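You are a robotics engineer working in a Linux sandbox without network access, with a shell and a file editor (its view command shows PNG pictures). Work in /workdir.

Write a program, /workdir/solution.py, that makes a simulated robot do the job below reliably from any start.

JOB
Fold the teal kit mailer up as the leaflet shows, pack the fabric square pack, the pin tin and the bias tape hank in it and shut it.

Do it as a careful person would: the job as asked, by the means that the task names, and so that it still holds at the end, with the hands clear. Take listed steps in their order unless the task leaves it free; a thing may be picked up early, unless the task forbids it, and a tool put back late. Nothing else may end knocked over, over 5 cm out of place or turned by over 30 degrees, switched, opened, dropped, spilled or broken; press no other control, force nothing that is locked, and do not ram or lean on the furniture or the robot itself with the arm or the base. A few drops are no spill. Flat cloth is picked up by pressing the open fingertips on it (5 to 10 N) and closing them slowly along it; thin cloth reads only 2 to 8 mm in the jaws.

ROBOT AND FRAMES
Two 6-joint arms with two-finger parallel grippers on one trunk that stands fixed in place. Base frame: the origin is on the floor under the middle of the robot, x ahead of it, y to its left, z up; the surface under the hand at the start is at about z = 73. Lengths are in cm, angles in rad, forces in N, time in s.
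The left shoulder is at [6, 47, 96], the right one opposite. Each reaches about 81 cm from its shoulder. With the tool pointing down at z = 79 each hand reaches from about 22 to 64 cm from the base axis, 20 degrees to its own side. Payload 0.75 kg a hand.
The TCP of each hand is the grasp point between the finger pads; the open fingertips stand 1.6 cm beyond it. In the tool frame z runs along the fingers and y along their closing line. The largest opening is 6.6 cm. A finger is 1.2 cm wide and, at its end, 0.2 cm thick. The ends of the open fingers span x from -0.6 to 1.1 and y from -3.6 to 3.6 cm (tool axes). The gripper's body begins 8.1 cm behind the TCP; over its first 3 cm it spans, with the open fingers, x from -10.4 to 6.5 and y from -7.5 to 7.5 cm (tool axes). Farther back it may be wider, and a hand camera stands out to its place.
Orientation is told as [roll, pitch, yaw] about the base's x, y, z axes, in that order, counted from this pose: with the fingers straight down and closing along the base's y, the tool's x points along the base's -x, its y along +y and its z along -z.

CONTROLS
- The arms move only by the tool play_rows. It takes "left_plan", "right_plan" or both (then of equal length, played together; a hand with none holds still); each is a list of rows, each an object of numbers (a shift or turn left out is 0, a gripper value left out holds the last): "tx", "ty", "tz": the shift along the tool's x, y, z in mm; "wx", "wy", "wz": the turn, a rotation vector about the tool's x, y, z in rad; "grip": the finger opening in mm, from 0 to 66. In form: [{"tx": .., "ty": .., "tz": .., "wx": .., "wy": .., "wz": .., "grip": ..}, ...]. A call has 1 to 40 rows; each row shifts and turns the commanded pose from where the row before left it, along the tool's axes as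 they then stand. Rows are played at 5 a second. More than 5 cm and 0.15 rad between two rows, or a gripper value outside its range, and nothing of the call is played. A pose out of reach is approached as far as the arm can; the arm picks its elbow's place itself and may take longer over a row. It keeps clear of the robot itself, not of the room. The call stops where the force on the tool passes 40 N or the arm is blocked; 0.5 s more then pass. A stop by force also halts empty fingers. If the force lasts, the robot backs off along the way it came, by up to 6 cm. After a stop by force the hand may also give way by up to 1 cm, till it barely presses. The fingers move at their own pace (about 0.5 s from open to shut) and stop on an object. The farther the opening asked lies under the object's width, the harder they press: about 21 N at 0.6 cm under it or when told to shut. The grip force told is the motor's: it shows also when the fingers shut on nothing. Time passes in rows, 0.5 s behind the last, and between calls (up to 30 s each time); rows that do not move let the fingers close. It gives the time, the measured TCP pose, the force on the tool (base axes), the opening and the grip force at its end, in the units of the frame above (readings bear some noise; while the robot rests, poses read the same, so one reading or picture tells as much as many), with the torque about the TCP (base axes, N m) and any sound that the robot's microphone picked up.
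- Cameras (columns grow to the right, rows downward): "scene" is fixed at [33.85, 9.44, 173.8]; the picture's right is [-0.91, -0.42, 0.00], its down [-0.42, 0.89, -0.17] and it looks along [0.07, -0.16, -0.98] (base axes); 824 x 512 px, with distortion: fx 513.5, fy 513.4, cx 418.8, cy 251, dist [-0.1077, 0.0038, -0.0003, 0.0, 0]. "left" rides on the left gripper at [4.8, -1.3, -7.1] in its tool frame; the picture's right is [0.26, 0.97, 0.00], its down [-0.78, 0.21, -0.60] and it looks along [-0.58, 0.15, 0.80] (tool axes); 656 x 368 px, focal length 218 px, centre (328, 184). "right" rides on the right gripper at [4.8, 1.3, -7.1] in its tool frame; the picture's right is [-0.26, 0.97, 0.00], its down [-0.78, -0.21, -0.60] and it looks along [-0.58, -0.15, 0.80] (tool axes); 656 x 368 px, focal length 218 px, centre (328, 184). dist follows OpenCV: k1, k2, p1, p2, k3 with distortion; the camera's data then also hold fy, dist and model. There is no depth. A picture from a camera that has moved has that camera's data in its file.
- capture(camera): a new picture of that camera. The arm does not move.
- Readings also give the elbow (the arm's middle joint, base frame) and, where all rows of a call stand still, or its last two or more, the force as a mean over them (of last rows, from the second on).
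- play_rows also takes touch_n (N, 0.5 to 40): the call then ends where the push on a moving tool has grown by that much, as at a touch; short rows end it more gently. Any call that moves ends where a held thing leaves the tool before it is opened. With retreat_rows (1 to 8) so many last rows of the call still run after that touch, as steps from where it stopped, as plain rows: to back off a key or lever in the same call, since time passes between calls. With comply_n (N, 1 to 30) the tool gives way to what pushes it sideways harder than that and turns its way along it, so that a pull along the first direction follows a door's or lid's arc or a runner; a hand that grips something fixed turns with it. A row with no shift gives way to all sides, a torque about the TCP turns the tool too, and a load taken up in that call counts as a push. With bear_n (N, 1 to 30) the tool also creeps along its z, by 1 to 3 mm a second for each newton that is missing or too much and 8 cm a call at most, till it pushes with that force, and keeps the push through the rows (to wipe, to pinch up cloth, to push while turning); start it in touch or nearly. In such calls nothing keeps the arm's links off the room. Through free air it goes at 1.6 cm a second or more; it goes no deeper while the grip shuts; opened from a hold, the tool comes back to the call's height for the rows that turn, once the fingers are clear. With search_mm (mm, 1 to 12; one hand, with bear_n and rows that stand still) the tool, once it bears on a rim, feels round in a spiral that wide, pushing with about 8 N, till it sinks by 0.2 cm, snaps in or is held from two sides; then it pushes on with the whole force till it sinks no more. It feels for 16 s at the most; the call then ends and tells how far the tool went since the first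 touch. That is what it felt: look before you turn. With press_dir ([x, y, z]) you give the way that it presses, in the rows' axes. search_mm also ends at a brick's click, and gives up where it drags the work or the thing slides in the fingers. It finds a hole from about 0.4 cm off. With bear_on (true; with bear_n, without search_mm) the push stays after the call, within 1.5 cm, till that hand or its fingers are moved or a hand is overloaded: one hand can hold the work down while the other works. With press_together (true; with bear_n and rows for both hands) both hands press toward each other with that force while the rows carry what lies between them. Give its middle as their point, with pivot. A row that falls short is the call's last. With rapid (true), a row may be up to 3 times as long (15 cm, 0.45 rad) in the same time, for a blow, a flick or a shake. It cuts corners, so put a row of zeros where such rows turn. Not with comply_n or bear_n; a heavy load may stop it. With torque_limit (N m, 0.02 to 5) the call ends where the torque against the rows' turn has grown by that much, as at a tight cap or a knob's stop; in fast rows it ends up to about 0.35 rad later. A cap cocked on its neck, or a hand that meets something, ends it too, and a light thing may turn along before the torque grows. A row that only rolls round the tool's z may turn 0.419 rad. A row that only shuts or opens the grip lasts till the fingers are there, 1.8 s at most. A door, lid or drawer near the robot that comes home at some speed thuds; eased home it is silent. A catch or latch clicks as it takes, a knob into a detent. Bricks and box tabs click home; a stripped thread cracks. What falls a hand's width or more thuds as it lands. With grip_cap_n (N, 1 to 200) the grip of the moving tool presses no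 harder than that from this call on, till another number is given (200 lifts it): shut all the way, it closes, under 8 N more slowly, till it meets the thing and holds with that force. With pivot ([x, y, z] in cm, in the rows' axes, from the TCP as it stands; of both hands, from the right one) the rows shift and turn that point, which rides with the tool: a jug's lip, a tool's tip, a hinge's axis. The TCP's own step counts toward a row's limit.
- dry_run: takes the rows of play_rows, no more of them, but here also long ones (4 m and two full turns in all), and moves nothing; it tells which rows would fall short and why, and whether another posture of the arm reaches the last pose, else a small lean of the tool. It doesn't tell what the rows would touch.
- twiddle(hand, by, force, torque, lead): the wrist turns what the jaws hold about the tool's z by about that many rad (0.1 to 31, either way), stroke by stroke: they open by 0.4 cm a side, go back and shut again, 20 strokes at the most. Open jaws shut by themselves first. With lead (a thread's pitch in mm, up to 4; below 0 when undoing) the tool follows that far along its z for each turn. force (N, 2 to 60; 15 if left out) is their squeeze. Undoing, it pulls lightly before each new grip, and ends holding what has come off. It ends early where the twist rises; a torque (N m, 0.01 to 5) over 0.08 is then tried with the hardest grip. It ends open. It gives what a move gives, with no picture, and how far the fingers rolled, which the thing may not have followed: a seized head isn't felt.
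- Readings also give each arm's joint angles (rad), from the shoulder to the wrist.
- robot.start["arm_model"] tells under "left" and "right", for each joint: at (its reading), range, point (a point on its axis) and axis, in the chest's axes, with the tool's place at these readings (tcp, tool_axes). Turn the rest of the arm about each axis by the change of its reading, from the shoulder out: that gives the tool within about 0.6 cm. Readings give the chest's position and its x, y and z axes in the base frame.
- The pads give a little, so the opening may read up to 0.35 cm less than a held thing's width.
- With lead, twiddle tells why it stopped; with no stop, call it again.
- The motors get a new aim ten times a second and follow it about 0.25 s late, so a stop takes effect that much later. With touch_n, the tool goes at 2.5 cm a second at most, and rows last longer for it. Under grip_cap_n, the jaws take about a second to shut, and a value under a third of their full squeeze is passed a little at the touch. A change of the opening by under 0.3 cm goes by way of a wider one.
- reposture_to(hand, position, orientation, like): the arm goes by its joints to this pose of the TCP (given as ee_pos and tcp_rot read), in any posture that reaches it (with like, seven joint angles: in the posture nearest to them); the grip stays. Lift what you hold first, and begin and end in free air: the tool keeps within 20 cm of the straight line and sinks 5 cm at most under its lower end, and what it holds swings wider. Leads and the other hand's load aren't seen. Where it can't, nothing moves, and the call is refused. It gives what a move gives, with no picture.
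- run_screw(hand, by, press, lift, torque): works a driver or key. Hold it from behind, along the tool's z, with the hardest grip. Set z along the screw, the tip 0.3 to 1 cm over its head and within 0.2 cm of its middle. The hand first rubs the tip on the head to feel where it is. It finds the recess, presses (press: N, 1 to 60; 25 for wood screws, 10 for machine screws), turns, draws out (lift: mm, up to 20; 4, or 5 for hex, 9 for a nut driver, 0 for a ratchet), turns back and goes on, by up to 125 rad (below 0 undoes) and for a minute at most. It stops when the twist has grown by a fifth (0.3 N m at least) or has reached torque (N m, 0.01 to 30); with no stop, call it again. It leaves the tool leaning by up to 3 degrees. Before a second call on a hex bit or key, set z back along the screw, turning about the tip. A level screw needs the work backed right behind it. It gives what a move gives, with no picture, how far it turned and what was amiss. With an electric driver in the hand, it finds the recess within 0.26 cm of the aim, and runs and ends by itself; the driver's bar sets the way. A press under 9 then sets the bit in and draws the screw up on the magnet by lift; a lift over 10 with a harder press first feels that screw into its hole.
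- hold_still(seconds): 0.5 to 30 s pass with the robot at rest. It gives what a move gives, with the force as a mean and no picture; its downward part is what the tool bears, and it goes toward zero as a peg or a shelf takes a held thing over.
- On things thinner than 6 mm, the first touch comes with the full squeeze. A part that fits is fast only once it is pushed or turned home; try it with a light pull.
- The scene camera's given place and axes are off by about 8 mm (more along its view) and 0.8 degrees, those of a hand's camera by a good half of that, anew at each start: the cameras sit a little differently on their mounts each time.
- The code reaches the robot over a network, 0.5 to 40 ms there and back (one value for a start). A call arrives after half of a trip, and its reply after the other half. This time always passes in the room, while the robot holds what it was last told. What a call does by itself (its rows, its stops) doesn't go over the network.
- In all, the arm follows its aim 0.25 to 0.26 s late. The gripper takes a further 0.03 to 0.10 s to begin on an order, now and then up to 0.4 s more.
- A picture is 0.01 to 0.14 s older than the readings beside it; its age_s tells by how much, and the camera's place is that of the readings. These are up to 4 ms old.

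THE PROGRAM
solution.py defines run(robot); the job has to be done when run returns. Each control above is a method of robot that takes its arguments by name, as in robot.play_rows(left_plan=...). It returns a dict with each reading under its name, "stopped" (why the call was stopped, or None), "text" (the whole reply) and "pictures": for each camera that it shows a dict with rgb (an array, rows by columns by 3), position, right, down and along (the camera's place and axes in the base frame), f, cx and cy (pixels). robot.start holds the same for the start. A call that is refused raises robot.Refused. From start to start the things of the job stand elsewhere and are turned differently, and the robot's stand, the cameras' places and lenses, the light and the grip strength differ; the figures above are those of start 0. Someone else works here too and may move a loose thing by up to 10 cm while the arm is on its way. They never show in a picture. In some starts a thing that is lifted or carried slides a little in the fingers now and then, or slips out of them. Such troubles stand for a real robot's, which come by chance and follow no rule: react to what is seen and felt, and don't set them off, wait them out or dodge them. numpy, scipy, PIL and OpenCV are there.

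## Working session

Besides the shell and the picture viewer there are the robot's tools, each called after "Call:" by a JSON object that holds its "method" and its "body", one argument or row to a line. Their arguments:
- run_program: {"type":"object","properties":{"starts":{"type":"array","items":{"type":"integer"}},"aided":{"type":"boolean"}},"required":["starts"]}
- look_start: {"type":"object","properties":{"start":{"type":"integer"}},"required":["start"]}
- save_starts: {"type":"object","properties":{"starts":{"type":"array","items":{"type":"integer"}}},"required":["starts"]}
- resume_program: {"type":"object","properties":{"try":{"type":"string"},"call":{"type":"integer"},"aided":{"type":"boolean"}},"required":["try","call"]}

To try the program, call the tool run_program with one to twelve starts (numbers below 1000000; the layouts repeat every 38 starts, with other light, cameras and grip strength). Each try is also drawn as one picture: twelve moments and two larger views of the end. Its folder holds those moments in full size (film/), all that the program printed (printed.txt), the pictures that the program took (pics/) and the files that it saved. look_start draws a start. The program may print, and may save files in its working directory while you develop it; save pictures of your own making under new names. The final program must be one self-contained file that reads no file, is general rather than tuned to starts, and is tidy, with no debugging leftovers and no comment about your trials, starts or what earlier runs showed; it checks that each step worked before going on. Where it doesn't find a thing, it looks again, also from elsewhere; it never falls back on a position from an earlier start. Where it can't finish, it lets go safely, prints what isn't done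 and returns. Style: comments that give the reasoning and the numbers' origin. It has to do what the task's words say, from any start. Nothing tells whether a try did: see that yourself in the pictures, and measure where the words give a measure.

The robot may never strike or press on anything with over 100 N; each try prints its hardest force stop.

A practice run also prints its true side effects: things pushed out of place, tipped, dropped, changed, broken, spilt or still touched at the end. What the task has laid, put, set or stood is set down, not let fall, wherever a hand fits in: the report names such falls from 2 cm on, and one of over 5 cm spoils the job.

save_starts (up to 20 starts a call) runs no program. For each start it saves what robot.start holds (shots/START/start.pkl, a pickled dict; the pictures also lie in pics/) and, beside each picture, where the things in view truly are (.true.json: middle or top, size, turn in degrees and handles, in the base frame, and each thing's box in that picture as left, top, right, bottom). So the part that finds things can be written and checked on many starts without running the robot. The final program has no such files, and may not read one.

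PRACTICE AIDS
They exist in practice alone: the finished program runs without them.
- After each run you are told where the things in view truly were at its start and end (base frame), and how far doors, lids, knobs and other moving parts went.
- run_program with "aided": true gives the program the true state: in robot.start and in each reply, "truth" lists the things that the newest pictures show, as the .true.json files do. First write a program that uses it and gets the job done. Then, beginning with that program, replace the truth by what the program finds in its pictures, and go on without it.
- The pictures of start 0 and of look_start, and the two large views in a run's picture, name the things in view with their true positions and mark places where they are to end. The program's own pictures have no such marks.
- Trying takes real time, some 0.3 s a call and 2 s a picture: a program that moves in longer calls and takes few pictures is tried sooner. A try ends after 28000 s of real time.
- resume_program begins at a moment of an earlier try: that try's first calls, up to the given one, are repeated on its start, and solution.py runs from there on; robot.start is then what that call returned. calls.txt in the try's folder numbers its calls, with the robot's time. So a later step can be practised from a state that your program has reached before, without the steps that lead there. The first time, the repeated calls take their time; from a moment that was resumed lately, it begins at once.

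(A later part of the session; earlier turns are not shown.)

```bash
cd /workdir; cat runs/080_start12/printed.txt | cut -c1-600; wc runs/080_*/log.txt; head -200 runs/080_start12/log.txt | cut -c1-210
```

```text
Setback: the mailer has moved
Setback: the mailer has moved
Setback: the mailer has moved
Setback: stopped in row 6 (right hand): the force on the tool passed its limit at 40 N (the readings are from after the stop); the commanded pose is now the measured one
Setback: the mailer has moved
Setback: the mailer has moved
Setback: stopped in row 2 (left hand): the force on the tool passed its limit at 40 N (the readings are from after the stop); the commanded pose is now the measured one
Setback: the mailer has moved
Setback: stopped in row 15 (right hand): the force on the tool passed its limit at 40 N (the readings are from after the stop); the commanded pose is now the measured one
 0 1x3 2x2 3x3 4 5x5 6 7x2(257LFE+9) 8(261RFE+9 273LBE-10) 9 10 11(299RFE-85) 12 13(325RI+18) 14(344RBE-12) 15 16(378LI+25) 17 18(403LT-13) 19 20x2 21x2(500LW-26 500RW-23 503RT-9 525reach) DONE
   555   5662  42631 runs/080_start0/log.txt
   556   6072  45879 runs/080_start1/log.txt
   551   5639  42164 runs/080_start12/log.txt
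   252   2361  17422 runs/080_start16/log.txt
   102    953   7187 runs/080_start30/log.txt
   463   4693  34501 runs/080_start33/log.txt
  2479  25380 189784 total
== find the mailer call 0 t 0.0
-- try 1 call 0
1 park:892 l -4.9,58.1,23.0 e 0.1,0.1,0.0 F 0,-1,3 g6.63 |38.2,-12.3,-12.0,0.0,0.0| FSP<55.6,26.0,74.2,121.0,0.0> PT<48.5,22.8,74.2,112.0,0.0> BTH<42.2,18.7,74.2,120.0,0.0> 
2 park:892 r -5.1,-28.0,23.1 e -0.1,0.0,0.1 F 0,1,4 g6.59 
3 find_mailer:1713 LOOK s(0.84,0.01) ok 38.4,-11.5,-12.8 err 0.2,0.8,-0.8 
4 calibrate:1727 l -0.6,12.1,11.0 e 0.1,-0.1,-0.0 F -9,6,1 g6.63 
5 calibrate:1728 LOOK l(0.91,0.00) ok 38.1,-11.8,-12.8 err -0.1,0.5,-0.8 
6 calibrate:1727 l 3.1,12.3,6.7 e 0.1,0.2,-0.3 F -15,11,1 g6.63 
7 calibrate:1728 LOOK l(0.98,0.00) ok 38.1,-11.6,-12.7 err -0.1,0.7,-0.7 
8 calibrate:1727 l 1.1,14.7,5.9 e 0.1,-0.0,-0.1 F 11,-6,-6 g6.63 
9 calibrate:1728 LOOK l(0.95,0.00) ok 37.9,-12.0,-12.3 err -0.3,0.3,-0.3 
10 calibrate:1727 l -2.1,16.9,5.8 e -0.0,0.0,-0.2 F -15,11,2 g6.63 
11 calibrate:1728 LOOK l(0.98,0.00) ok 37.9,-12.0,-12.3 err -0.3,0.3,-0.3 
12 park:892 l -21.3,51.5,23.0 e 0.0,-0.1,-0.0 F 1,0,4 g6.63 
13 calibrate:1727 r 4.8,-10.7,10.7 e -0.0,-0.0,-0.3 F -7,-4,2 g6.59 
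14 calibrate:1728 LOOK r(0.93,0.00) ok 37.9,-12.1,-12.2 err -0.3,0.2,-0.2 
15 calibrate:1727 r 8.3,-7.8,7.1 e -0.0,0.0,0.1 F -7,-8,2 g6.59 
16 calibrate:1728 LOOK r(0.98,0.00) ok 38.3,-11.9,-11.8 err 0.1,0.4,0.2 
17 calibrate:1727 r 6.8,-12.4,6.0 e -0.0,0.0,0.0 F 7,5,-6 g6.59 
18 calibrate:1728 LOOK r(0.89,0.00) ok 38.2,-12.0,-11.9 err -0.0,0.3,0.1 
19 calibrate:1727 r 6.0,-12.4,6.0 e 0.0,0.1,0.0 F -8,-8,2 g6.59 
20 calibrate:1728 LOOK r(0.99,0.00) ok 38.2,-12.0,-11.7 err -0.0,0.3,0.3 
21 park:892 r -3.6,-32.2,22.9 e 0.1,0.2,-0.1 F 1,-1,3 g6.59 
== lift the left inner panel call 22 t 54.1
-- try 1 call 22
23 hold:1039 r -0.2,-3.1,3.1 e -0.2,-0.1,-0.2 F 0,2,2 g6.21 
24 press_on:1000 LOOK r(0.98,0.00) ok 38.0,-12.0,-11.6 err -0.2,0.3,0.4 
25 press_on:1001 r -0.1,-3.2,1.0 e -0.1,-0.2,-0.3 F -1,-2,3 g6.21 
26 press_on:1002 r -0.2,-3.1,0.5 e -0.2,-0.1,0.2 F -4,-5,16 g6.14 
27 carry:1068 r 1.7,-9.9,0.5 e -0.4,0.4,0.2 F 3,9,3 g6.13 |38.5,-18.3,-6.0,0.0,0.0| 
29 carry:1071 LOOK s(0.79,0.02) r(0.00,140.84) MISPLACED 38.2,-18.8,-4.5 err -0.3,-0.5,1.5 
30 back_off:1745 l -15.1,60.7,22.8 e -0.1,0.0,0.0 F -5,2,-2 g6.63 H 5,8,3 
31 let_go:1049 l -15.1,60.6,28.9 e -0.1,-0.0,0.1 F 1,0,-6 g6.63 H 6,8,3 
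32 back_off:1745 r -0.6,-3.6,0.4 e -0.3,-0.1,0.0 F -0,1,-4 g6.21 |38.5,-18.5,-6.0,0.1,0.0| 
33 let_go:1049 r -0.1,-3.3,6.8 e 0.2,0.2,0.4 F -0,0,-5 g6.21 
34 park:892 l -14.9,60.9,22.9 e 0.1,0.0,-0.1 F 1,-1,4 g6.63 
35 park:892 r -8.1,-25.1,23.0 e 0.1,-0.2,0.0 F 1,-0,4 g6.59 
36 find_mailer:1713 LOOK s(0.83,0.01) ok 38.5,-18.2,-5.3 err 0.0,0.3,0.7 
-- try 2 call 37
38 hold:1039 r -0.1,-2.9,3.1 e -0.1,0.1,-0.2 F 1,2,4 g6.20 
39 press_on:1000 LOOK r(0.98,0.00) ok 38.4,-18.2,-5.1 err -0.1,0.3,0.9 
40 press_on:1001 r -0.0,-3.0,1.3 e -0.0,0.0,-0.0 F 2,1,3 g6.20 
41 press_on:1002 r -0.1,-3.0,0.4 e -0.1,-0.0,0.1 F 3,3,17 g6.14 
42 carry:1068 r 0.2,-3.0,0.4 e -0.4,-0.0,0.1 F -11,-6,20 g6.20 
44 carry:1071 LOOK s(0.80,0.01) r(0.00,144.23) ok 38.5,-18.2,-5.2 err 0.0,0.3,0.8 
45 carry:1068 r 0.3,-3.0,0.4 e -0.5,-0.1,0.1 F -11,-5,19 g6.17 
47 carry:1071 LOOK s(0.81,0.01) r(0.00,144.25) ok 38.6,-18.2,-4.5 err 0.0,0.2,0.5 
48 carry:1068 r 0.6,-3.0,0.4 e -0.4,-0.1,0.1 F -8,-3,20 g6.17 |38.9,-18.4,-4.0,0.0,0.0| 
50 carry:1071 LOOK s(0.80,0.01) r(0.00,142.41) ok 38.8,-18.2,-3.2 err -0.1,0.2,0.8 
51 arrange:1086 r 0.3,-3.1,0.4 e -0.3,-0.1,0.1 F -7,-2,19 g6.17 
52 let_go:1049 r 0.8,-3.3,6.5 e 0.2,-0.4,0.2 F -1,-1,-6 g6.19 |39.1,-18.4,-3.0,0.0,0.0| 
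53 lift:1146 r -0.3,16.1,2.2 e -0.0,-0.1,-0.2 F -3,-5,4 g6.60 
54 lift:1147 LOOK r(0.94,0.00) ok 39.0,-18.0,-3.2 err -0.1,0.4,-0.2 
55 lift:1148 r 0.0,16.2,1.1 e 0.1,0.0,-0.0 F -11,-18,3 g6.60 
56 lift:1149 LOOK r(0.95,0.00) ok 39.0,-17.9,-3.2 err -0.1,0.5,-0.2 
57 lift:1150 r 0.2,16.2,0.8 e 0.3,0.0,-0.0 F -10,-19,4 g6.60 
58 lift:1151 r 0.2,16.3,0.6 e 0.2,0.1,0.2 F -6,-10,21 g6.60 
59 lift:1153 r 0.2,16.2,0.6 e 0.2,0.1,0.2 F -3,-7,21 g6.04 |39.1,-18.2,-3.0,0.1,0.0| 
60 lift:1160 r 0.1,15.6,-0.2 e 0.2,-0.8,-0.6 F -1,-10,21 g2.53 |39.0,-17.6,-3.0,0.2,1.0| LT=-6 LI=9 LO=-2 
61 lift:1163 r -0.8,14.3,5.0 e -0.1,0.1,0.3 F 6,11,-4 g6.59 |38.8,-18.1,-2.0,0.1,0.0| LI=16 LT=-1 LO=0 
63 lift:1164 LOOK s(0.77,0.01) r(0.95,0.00) ok 38.7,-17.7,-2.4 err -0.1,0.4,-0.4 [LI=15] 
-- try 3 call 63
64 lift:1146 r -0.7,16.0,3.9 e -0.2,-0.0,-0.0 F -9,-17,2 g6.59 
65 lift:1147 LOOK r(0.92,0.00) ok 38.6,-17.6,-2.4 err -0.2,0.5,-0.4 
66 lift:1148 r -0.1,16.1,1.3 e 0.1,0.0,0.1 F -7,-12,4 g6.59 
67 lift:1149 LOOK r(0.95,0.00) ok 38.6,-17.6,-2.4 err -0.2,0.5,-0.4 
68 lift:1150 r 0.0,16.1,0.8 e 0.1,0.0,-0.0 F -10,-16,3 g6.59 
69 lift:1151 r 0.1,16.0,0.5 e 0.1,0.0,0.1 F -5,-9,25 g6.55 
70 lift:1153 r 0.1,15.8,0.5 e 0.1,-0.3,0.1 F 4,6,26 g5.89 
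71 lift:1160 r 0.2,16.5,0.7 e 0.3,0.1,0.3 F -3,-6,22 g5.36 |38.7,-17.9,-3.0,0.1,0.0| LI=39 
72 lift:1163 r -0.5,14.7,5.0 e 0.2,0.0,-0.0 F 7,11,-5 g6.62 LI=31 
74 lift:1164 LOOK s(0.76,0.01) r(0.95,0.00) ok 38.5,-17.5,-2.4 err -0.2,0.5,-0.4 [LI=32] 
== lift the right inner panel call 74 t 136.6
-- try 1 call 74
75 lift:1146 r -0.3,-16.2,2.3 e -0.3,-0.0,0.1 F 2,1,4 g6.62 
76 lift:1147 LOOK r(0.97,0.00) ok 38.6,-17.6,-2.1 err -0.1,0.4,-0.1 
77 lift:1148 r -0.1,-16.1,1.1 e -0.1,0.0,0.0 F -7,-1,4 g6.62 
78 lift:1149 LOOK r(0.97,0.00) ok 38.7,-17.7,-2.0 err 0.0,0.3,-0.0 
79 lift:1150 r 0.1,-16.0,0.9 e 0.1,0.1,0.0 F -7,-2,4 g6.62 
80 lift:1151 r 0.2,-16.1,0.5 e 0.2,0.0,0.2 F 3,2,28 g6.60 
81 lift:1153 r 0.1,-16.3,0.5 e 0.1,-0.2,0.2 F -2,-2,26 g6.16 |38.7,-18.3,-2.0,0.1,0.0| 
82 lift:1160 r 0.2,-16.5,0.5 e 0.2,-0.1,0.2 F 2,1,15 g5.77 RI=30 
83 lift:1163 r 0.3,-13.9,4.6 e 0.3,0.3,-0.1 F -1,-1,-6 g6.58 RI=22 
85 lift:1164 LOOK s(0.82,0.00) r(0.98,0.00) ok 38.8,-18.0,-1.9 err -0.0,0.2,0.1 [RI=21] 
-- try 2 call 85
86 lift:1146 r -0.1,-16.0,4.7 e -0.1,0.0,0.3 F 1,1,3 g6.58 
87 lift:1147 LOOK r(0.96,0.00) ok 38.8,-17.9,-2.1 err -0.0,0.3,-0.1 
88 lift:1148 r -0.1,-15.9,1.0 e -0.1,0.1,-0.1 F 1,-0,4 g6.58 
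89 lift:1149 LOOK r(0.98,0.00) ok 38.8,-17.8,-2.2 err -0.0,0.4,-0.2 
90 lift:1150 r 0.0,-16.0,0.7 e 0.0,-0.0,-0.1 F 2,-1,3 g6.58 
91 lift:1151 r -0.1,-16.0,0.5 e -0.1,-0.0,0.1 F -2,-1,31 g6.51 
92 lift:1153 r 0.0,-15.6,0.5 e 0.0,0.4,0.2 F -5,-0,30 g5.72 
93 lift:1160 r 0.0,-16.2,0.5 e 0.0,0.2,0.2 F 1,5,16 g5.23 RI=42 
94 lift:1163 r -0.1,-15.0,5.1 e -0.0,-0.1,0.0 F -1,-1,-6 g6.59 RI=34 
96 lift:1164 LOOK s(0.82,0.01) r(0.98,0.00) ok 38.6,-18.0,-1.7 err -0.2,0.3,0.3 [RI=36] 
== lift the right wing panel call 96 t 179.8
-- try 1 call 96
97 hold:1039 r 0.0,-3.3,3.3 e 0.0,-0.3,-0.0 F 1,1,3 g6.18 
98 press_on:1000 LOOK r(0.99,0.01) ok 38.6,-18.1,-1.5 err -0.2,0.2,0.5 
99 press_on:1001 r 0.1,-3.1,1.3 e 0.1,-0.1,0.0 F 1,1,4 g6.18 
100 press_on:1002 r -0.1,-3.2,0.5 e -0.1,-0.2,0.2 F -4,-4,24 g6.15 
101 carry:1068 r -5.2,-3.0,0.5 e 0.7,0.1,0.2 F 10,4,6 g6.17 |34.8,-17.9,-5.0,0.0,0.0| 
103 carry:1071 LOOK s(0.75,0.06) r(0.00,139.76) MISPLACED 33.2,-18.0,-1.7 err -1.6,-0.1,3.3 
104 back_off:1745 l -7.3,61.0,22.6 e 0.0,-0.0,-0.0 F 1,-1,-0 g6.63 H 10,4,8 
105 let_go:1049 l -7.3,61.0,28.4 e -0.1,0.0,-0.1 F 1,3,-5 g6.63 H 8,4,7 
106 back_off:1745 r 0.0,-2.7,0.6 e 0.0,0.1,0.0 F -1,-3,1 g6.20 
107 let_go:1049 r 0.0,-2.8,6.5 e 0.0,0.1,-0.1 F -1,-1,-5 g6.20 
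108 park:892 l -7.0,60.8,23.1 e 0.0,-0.1,0.1 F 1,0,4 g6.63 
109 park:892 r -4.6,-24.8,23.3 e -0.1,0.3,0.3 F 1,1,3 g6.58 
110 find_mailer:1713 LOOK s(0.83,0.01) ok 34.8,-17.6,-4.6 err -0.0,0.3,0.4 
-- try 2 call 111
112 lift:1146 r 18.0,-8.0,2.1 e -0.1,-0.1,-0.3 F -10,-4,2 g6.28 
113 lift:1147 LOOK r(0.89,0.00) ok 34.6,-17.7,-4.3 err -0.2,0.2,0.7 
114 lift:1148 r 18.4,-7.9,1.2 e 0.2,-0.1,0.0 F -9,-4,3 g6.28 
115 lift:1149 LOOK r(0.90,0.00) ok 34.6,-17.7,-4.3 err -0.2,0.2,0.7 
116 lift:1150 r 18.4,-7.9,0.7 e 0.1,-0.1,-0.1 F -10,-5,3 g6.28 
117 lift:1151 r 18.4,-7.9,0.6 e 0.1,-0.1,0.3 F 3,1,22 g6.26 
118 lift:1153 r 18.4,-8.1,0.6 e 0.1,-0.3,0.3 F 3,1,24 g5.61 |34.8,-18.3,-6.0,0.1,0.0| 
119 lift:1160 r 18.4,-8.5,0.5 e 0.1,-0.4,0.2 F 5,4,12 g5.07 RW=25 
120 lift:1163 r 17.8,-6.0,5.1 e -0.1,0.3,0.2 F 1,1,-5 g6.56 |34.9,-18.1,-5.0,0.1,0.0| RW=16 
122 lift:1164 LOOK s(0.83,0.01) r(0.86,0.00) ok 34.7,-17.8,-4.5 err -0.2,0.3,0.5 [RW=15] 
-- try 3 call 122
123 lift:1146 r 17.8,-8.2,3.6 e -0.2,-0.4,-0.2 F 11,5,-5 g6.18 
124 lift:1147 LOOK r(0.87,0.00) ok 34.7,-17.8,-4.4 err -0.2,0.3,0.6 
125 lift:1148 r 18.4,-7.9,1.2 e 0.1,-0.1,0.1 F -9,-4,3 g6.18 
126 lift:1149 LOOK r(0.92,0.00) ok 34.8,-17.8,-4.4 err -0.1,0.3,0.6 
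127 lift:1150 r 18.4,-7.7,1.0 e 0.2,0.1,0.1 F -6,-4,4 g6.18 
128 lift:1151 r 18.5,-7.8,0.5 e 0.2,0.0,0.1 F 3,1,22 g6.18 
129 lift:1153 r 18.4,-7.5,0.6 e 0.1,0.3,0.2 F -1,-0,24 g5.45 
130 lift:1160 r 18.4,-8.1,0.5 e 0.1,0.1,0.1 F 7,5,13 g4.83 RW=32 
131 lift:1163 r 17.9,-6.8,5.4 e 0.1,0.0,0.3 F -1,-1,-6 g6.59 |34.7,-18.1,-5.0,0.1,0.0| RW=27 
133 lift:1164 LOOK s(0.83,0.01) r(0.86,0.00) ok 34.6,-17.9,-4.2 err -0.1,0.2,0.8 RI:36/33 [RW=26] 
== lift the back wall call 133 t 240.6
-- try 1 call 133
134 park:892 r -4.8,-25.3,22.8 e -0.0,0.3,-0.2 F 0,2,4 g6.59 
135 hold:1039 l -0.1,16.9,3.1 e -0.1,0.1,-0.0 F -6,6,5 g6.18 
136 press_on:1000 LOOK l(0.97,0.00) ok 34.7,-17.8,-4.5 err -0.0,0.3,0.5 RI:36/33 
137 press_on:1001 l 0.1,15.9,1.3 e 0.1,0.1,-0.1 F -8,8,5 g6.18 
138 press_on:1002 l 0.1,15.5,0.6 e 0.1,0.2,0.0 F 2,-2,23 g6.24 
140 swing_lid:1181 r 18.3,-15.5,3.8 e -0.2,-0.0,-0.2 F 1,-0,3 g6.59 H 2,-0,24 
141 swing_lid:1182 LOOK r(0.93,0.00) ok 34.8,-17.7,-4.7 err 0.1,0.4,0.3 
142 swing_lid:1185 r 18.4,-10.8,2.3 e -0.0,-0.0,-0.1 F 1,1,4 g0.94 H 2,-0,24 |34.7,-18.1,-5.0,0.4,2.0| LT=1 RW=33 
143 swing_lid:1189 r 18.4,-10.2,2.6 e -0.1,0.3,-0.0 F -4,1,3 g0.19 H 2,-0,24 RW=41 
144 swing_lid:1194 r 7.7,-11.3,12.9 e 0.1,0.1,0.1 F 7,3,-7 g0.20 H 1,0,23 |34.0,-18.2,-7.0,0.4,1.0| RW=11 LO=-2 L=9 
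146 swing_lid:1196 r 14.0,-11.1,9.6 e -0.2,0.1,-0.1 F -9,-1,4 g0.21 H 1,-1,23 RW=23 LO=2 L=5 B=35 
147 let_go:1049 r 13.5,-15.5,12.1 e 0.1,0.1,0.1 F 8,0,-7 g4.01 H 2,0,24 |34.1,-18.2,-7.0,0.1,0.0| LO=-0 L=1 
149 swing_lid:1198 LOOK s(0.83,0.01) r(0.94,0.00) ok 34.2,-17.9,-6.7 err 0.1,0.3,0.3 [B=33] 
== lift the front panel call 149 t 286.3
-- try 1 call 149
150 let_go:1049 l -0.3,18.5,5.7 e -0.1,-0.1,-0.1 F 8,-8,-5 g6.21 
151 park:892 l -13.5,59.7,23.2 e -0.3,-0.0,0.2 F 1,0,3 g6.61 B=33 
152 hold:1039 r -0.2,-3.0,3.2 e -0.2,-0.0,-0.1 F 2,0,3 g6.21 
153 press_on:1000 LOOK r(0.00,149.95) MISPLACED 34.2,-17.9,-6.7 err 0.1,0.3,0.3 
154 back_off:1745 l -13.6,59.7,23.1 e -0.0,0.0,-0.0 F -2,-1,-1 g6.61 
155 let_go:1049 l -13.6,59.7,29.0 e -0.0,0.0,-0.1 F 1,-2,-5 g6.61 
156 back_off:1745 r -0.1,-3.1,3.2 e -0.0,-0.0,0.0 F 0,-1,-1 g6.21 
157 let_go:1049 r -0.3,-3.1,9.2 e -0.1,-0.1,0.0 F -0,-1,-5 g6.21 
158 park:892 l -13.0,59.7,23.0 e 0.2,-0.0,0.0 F 0,2,3 g6.61 
159 park:892 r -3.2,-25.7,23.0 e -0.0,0.0,-0.0 F 1,1,4 g6.61 
160 find_mailer:1713 LOOK s(0.84,0.01) ok 34.1,-18.0,-6.5 err 0.0,0.2,0.5 
-- try 2 call 161
162 hold:1039 r -0.0,-3.2,3.2 e -0.0,-0.2,-0.1 F 1,2,4 g6.23 
163 press_on:1000 LOOK r(0.00,150.18) ok 34.1,-18.0,-6.5 err 0.0,0.2,0.5 
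164 press_on:1001 r 0.1,-3.1,1.3 e 0.1,-0.1,0.0 F 2,2,3 g6.23 
165 press_on:1002 r -0.1,-3.1,0.5 e -0.1,-0.1,0.2 F -3,-3,23 g6.15 
166 carry:1068 r 1.5,-2.2,0.5 e 0.0,0.0,0.0 F -1,-2,2 g6.19 stopped in row 6 (right hand): the force on the tool passed its limit at 40 N (the readings are from after the stop); the commanded pose is  |35.7,-17
167 back_off:1745 l -12.8,59.8,22.9 e 0.0,-0.0,0.1 F -3,-0,-5 g6.61 
168 let_go:1049 l -12.5,59.7,29.0 e 0.3,-0.0,0.2 F 0,1,-4 g6.61 
169 back_off:1745 r 1.6,-2.1,0.6 e 0.1,0.1,0.2 F 2,3,-5 g6.20 
170 let_go:1049 r 1.9,-2.0,7.1 e 0.3,0.1,0.6 F -0,-2,-5 g6.20 
171 park:892 l -12.9,59.7,23.2 e 0.1,-0.1,0.2 F 1,-1,3 g6.61 
172 park:892 r -3.3,-25.5,23.0 e -0.1,0.1,-0.0 F 1,1,3 g6.62 
173 find_mailer:1713 LOOK s(0.84,0.01) ok 35.8,-17.2,-5.9 err 0.1,0.3,0.1 
-- try 3 call 174
175 hold:1039 r 0.1,-3.1,3.2 e 0.1,-0.1,-0.1 F 2,0,3 g6.19 
176 press_on:1000 LOOK r(0.00,149.85) MISPLACED 35.8,-17.2,-5.9 err 0.1,0.3,0.1 
177 back_off:1745 l -14.1,59.0,23.0 e -0.1,0.0,0.0 F -4,1,-2 g6.61 
178 let_go:1049 l -14.3,59.0,28.9 e -0.2,0.1,-0.1 F 0,0,-5 g6.61 
179 back_off:1745 r 0.1,-3.0,3.1 e -0.0,0.1,0.0 F -0,1,0 g6.19 
180 let_go:1049 r 0.0,-2.9,9.1 e -0.0,0.2,-0.0 F -1,-0,-5 g6.19 
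181 park:892 l -14.2,59.0,23.1 e -0.2,-0.0,0.1 F 0,-1,5 g6.61 
182 park:892 r -5.2,-26.5,23.2 e -0.1,-0.1,0.2 F 1,-0,4 g6.60 
183 find_mailer:1713 LOOK s(0.84,0.01) ok 35.8,-17.3,-6.0 err 0.1,0.2,0.0 
-- try 4 call 184
185 hold:1039 r -0.1,-3.1,3.0 e -0.1,-0.1,-0.3 F 1,1,4 g6.20 
186 press_on:1000 LOOK r(0.00,150.14) ok 35.8,-17.3,-6.0 err 0.1,0.2,0.0 
187 press_on:1001 r -0.1,-3.3,1.2 e -0.1,-0.3,-0.1 F -2,-3,3 g6.20 
188 press_on:1002 r -0.1,-3.1,0.4 e -0.1,-0.1,0.1 F -2,-4,20 g6.13 
189 carry:1068 r 0.9,-2.4,0.5 e -0.6,0.4,0.2 F -13,-7,20 g6.08 |36.8,-16.8,-6.0,0.0,0.0| 
191 carry:1071 LOOK s(0.82,0.01) r(0.00,150.42) ok 36.9,-16.6,-5.7 err 0.1,0.2,0.3 
192 carry:1068 r 0.1,-3.1,0.5 e -0.9,1.1,0.2 F -2,7,10 g6.08 
194 carry:1071 LOOK s(0.82,0.01) r(0.00,150.67) ok 37.0,-16.5,-5.6 err 0.1,0.2,0.4 
195 carry:1068 r 0.7,-4.2,0.5 e -0.5,0.8,0.2 F 3,9,6 g6.13 |37.5,-17.6,-6.0,0.0,0.0| 
197 carry:1071 LOOK s(0.82,0.01) r(0.00,150.39) ok 37.6,-17.3,-5.3 err -0.0,0.3,0.7 
198 arrange:1086 r 0.1,-3.5,0.5 e -0.4,0.7,0.2 F 1,8,5 g6.13 
199 let_go:1049 r 0.7,-4.2,6.6 e 0.2,0.1,0.3 F -2,0,-6 g6.22 |37.7,-17.9,-5.0,0.0,0.0| 
200 lift:1146 r -5.7,-4.1,2.4 e -0.1,-0.0,0.1 F 1,3,4 g6.64 
201 lift:1147 LOOK r(0.99,0.02) ok 37.7,-17.5,-5.2 err -0.0,0.4,-0.2 
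202 lift:1148 r -5.4,-4.0,1.1 e 0.2,-0.0,-0.0 F -0,1,4 g6.64 LI=29 
203 lift:1149 LOOK r(0.99,0.02) ok 37.7,-17.5,-5.2 err -0.0,0.4,-0.2 
```

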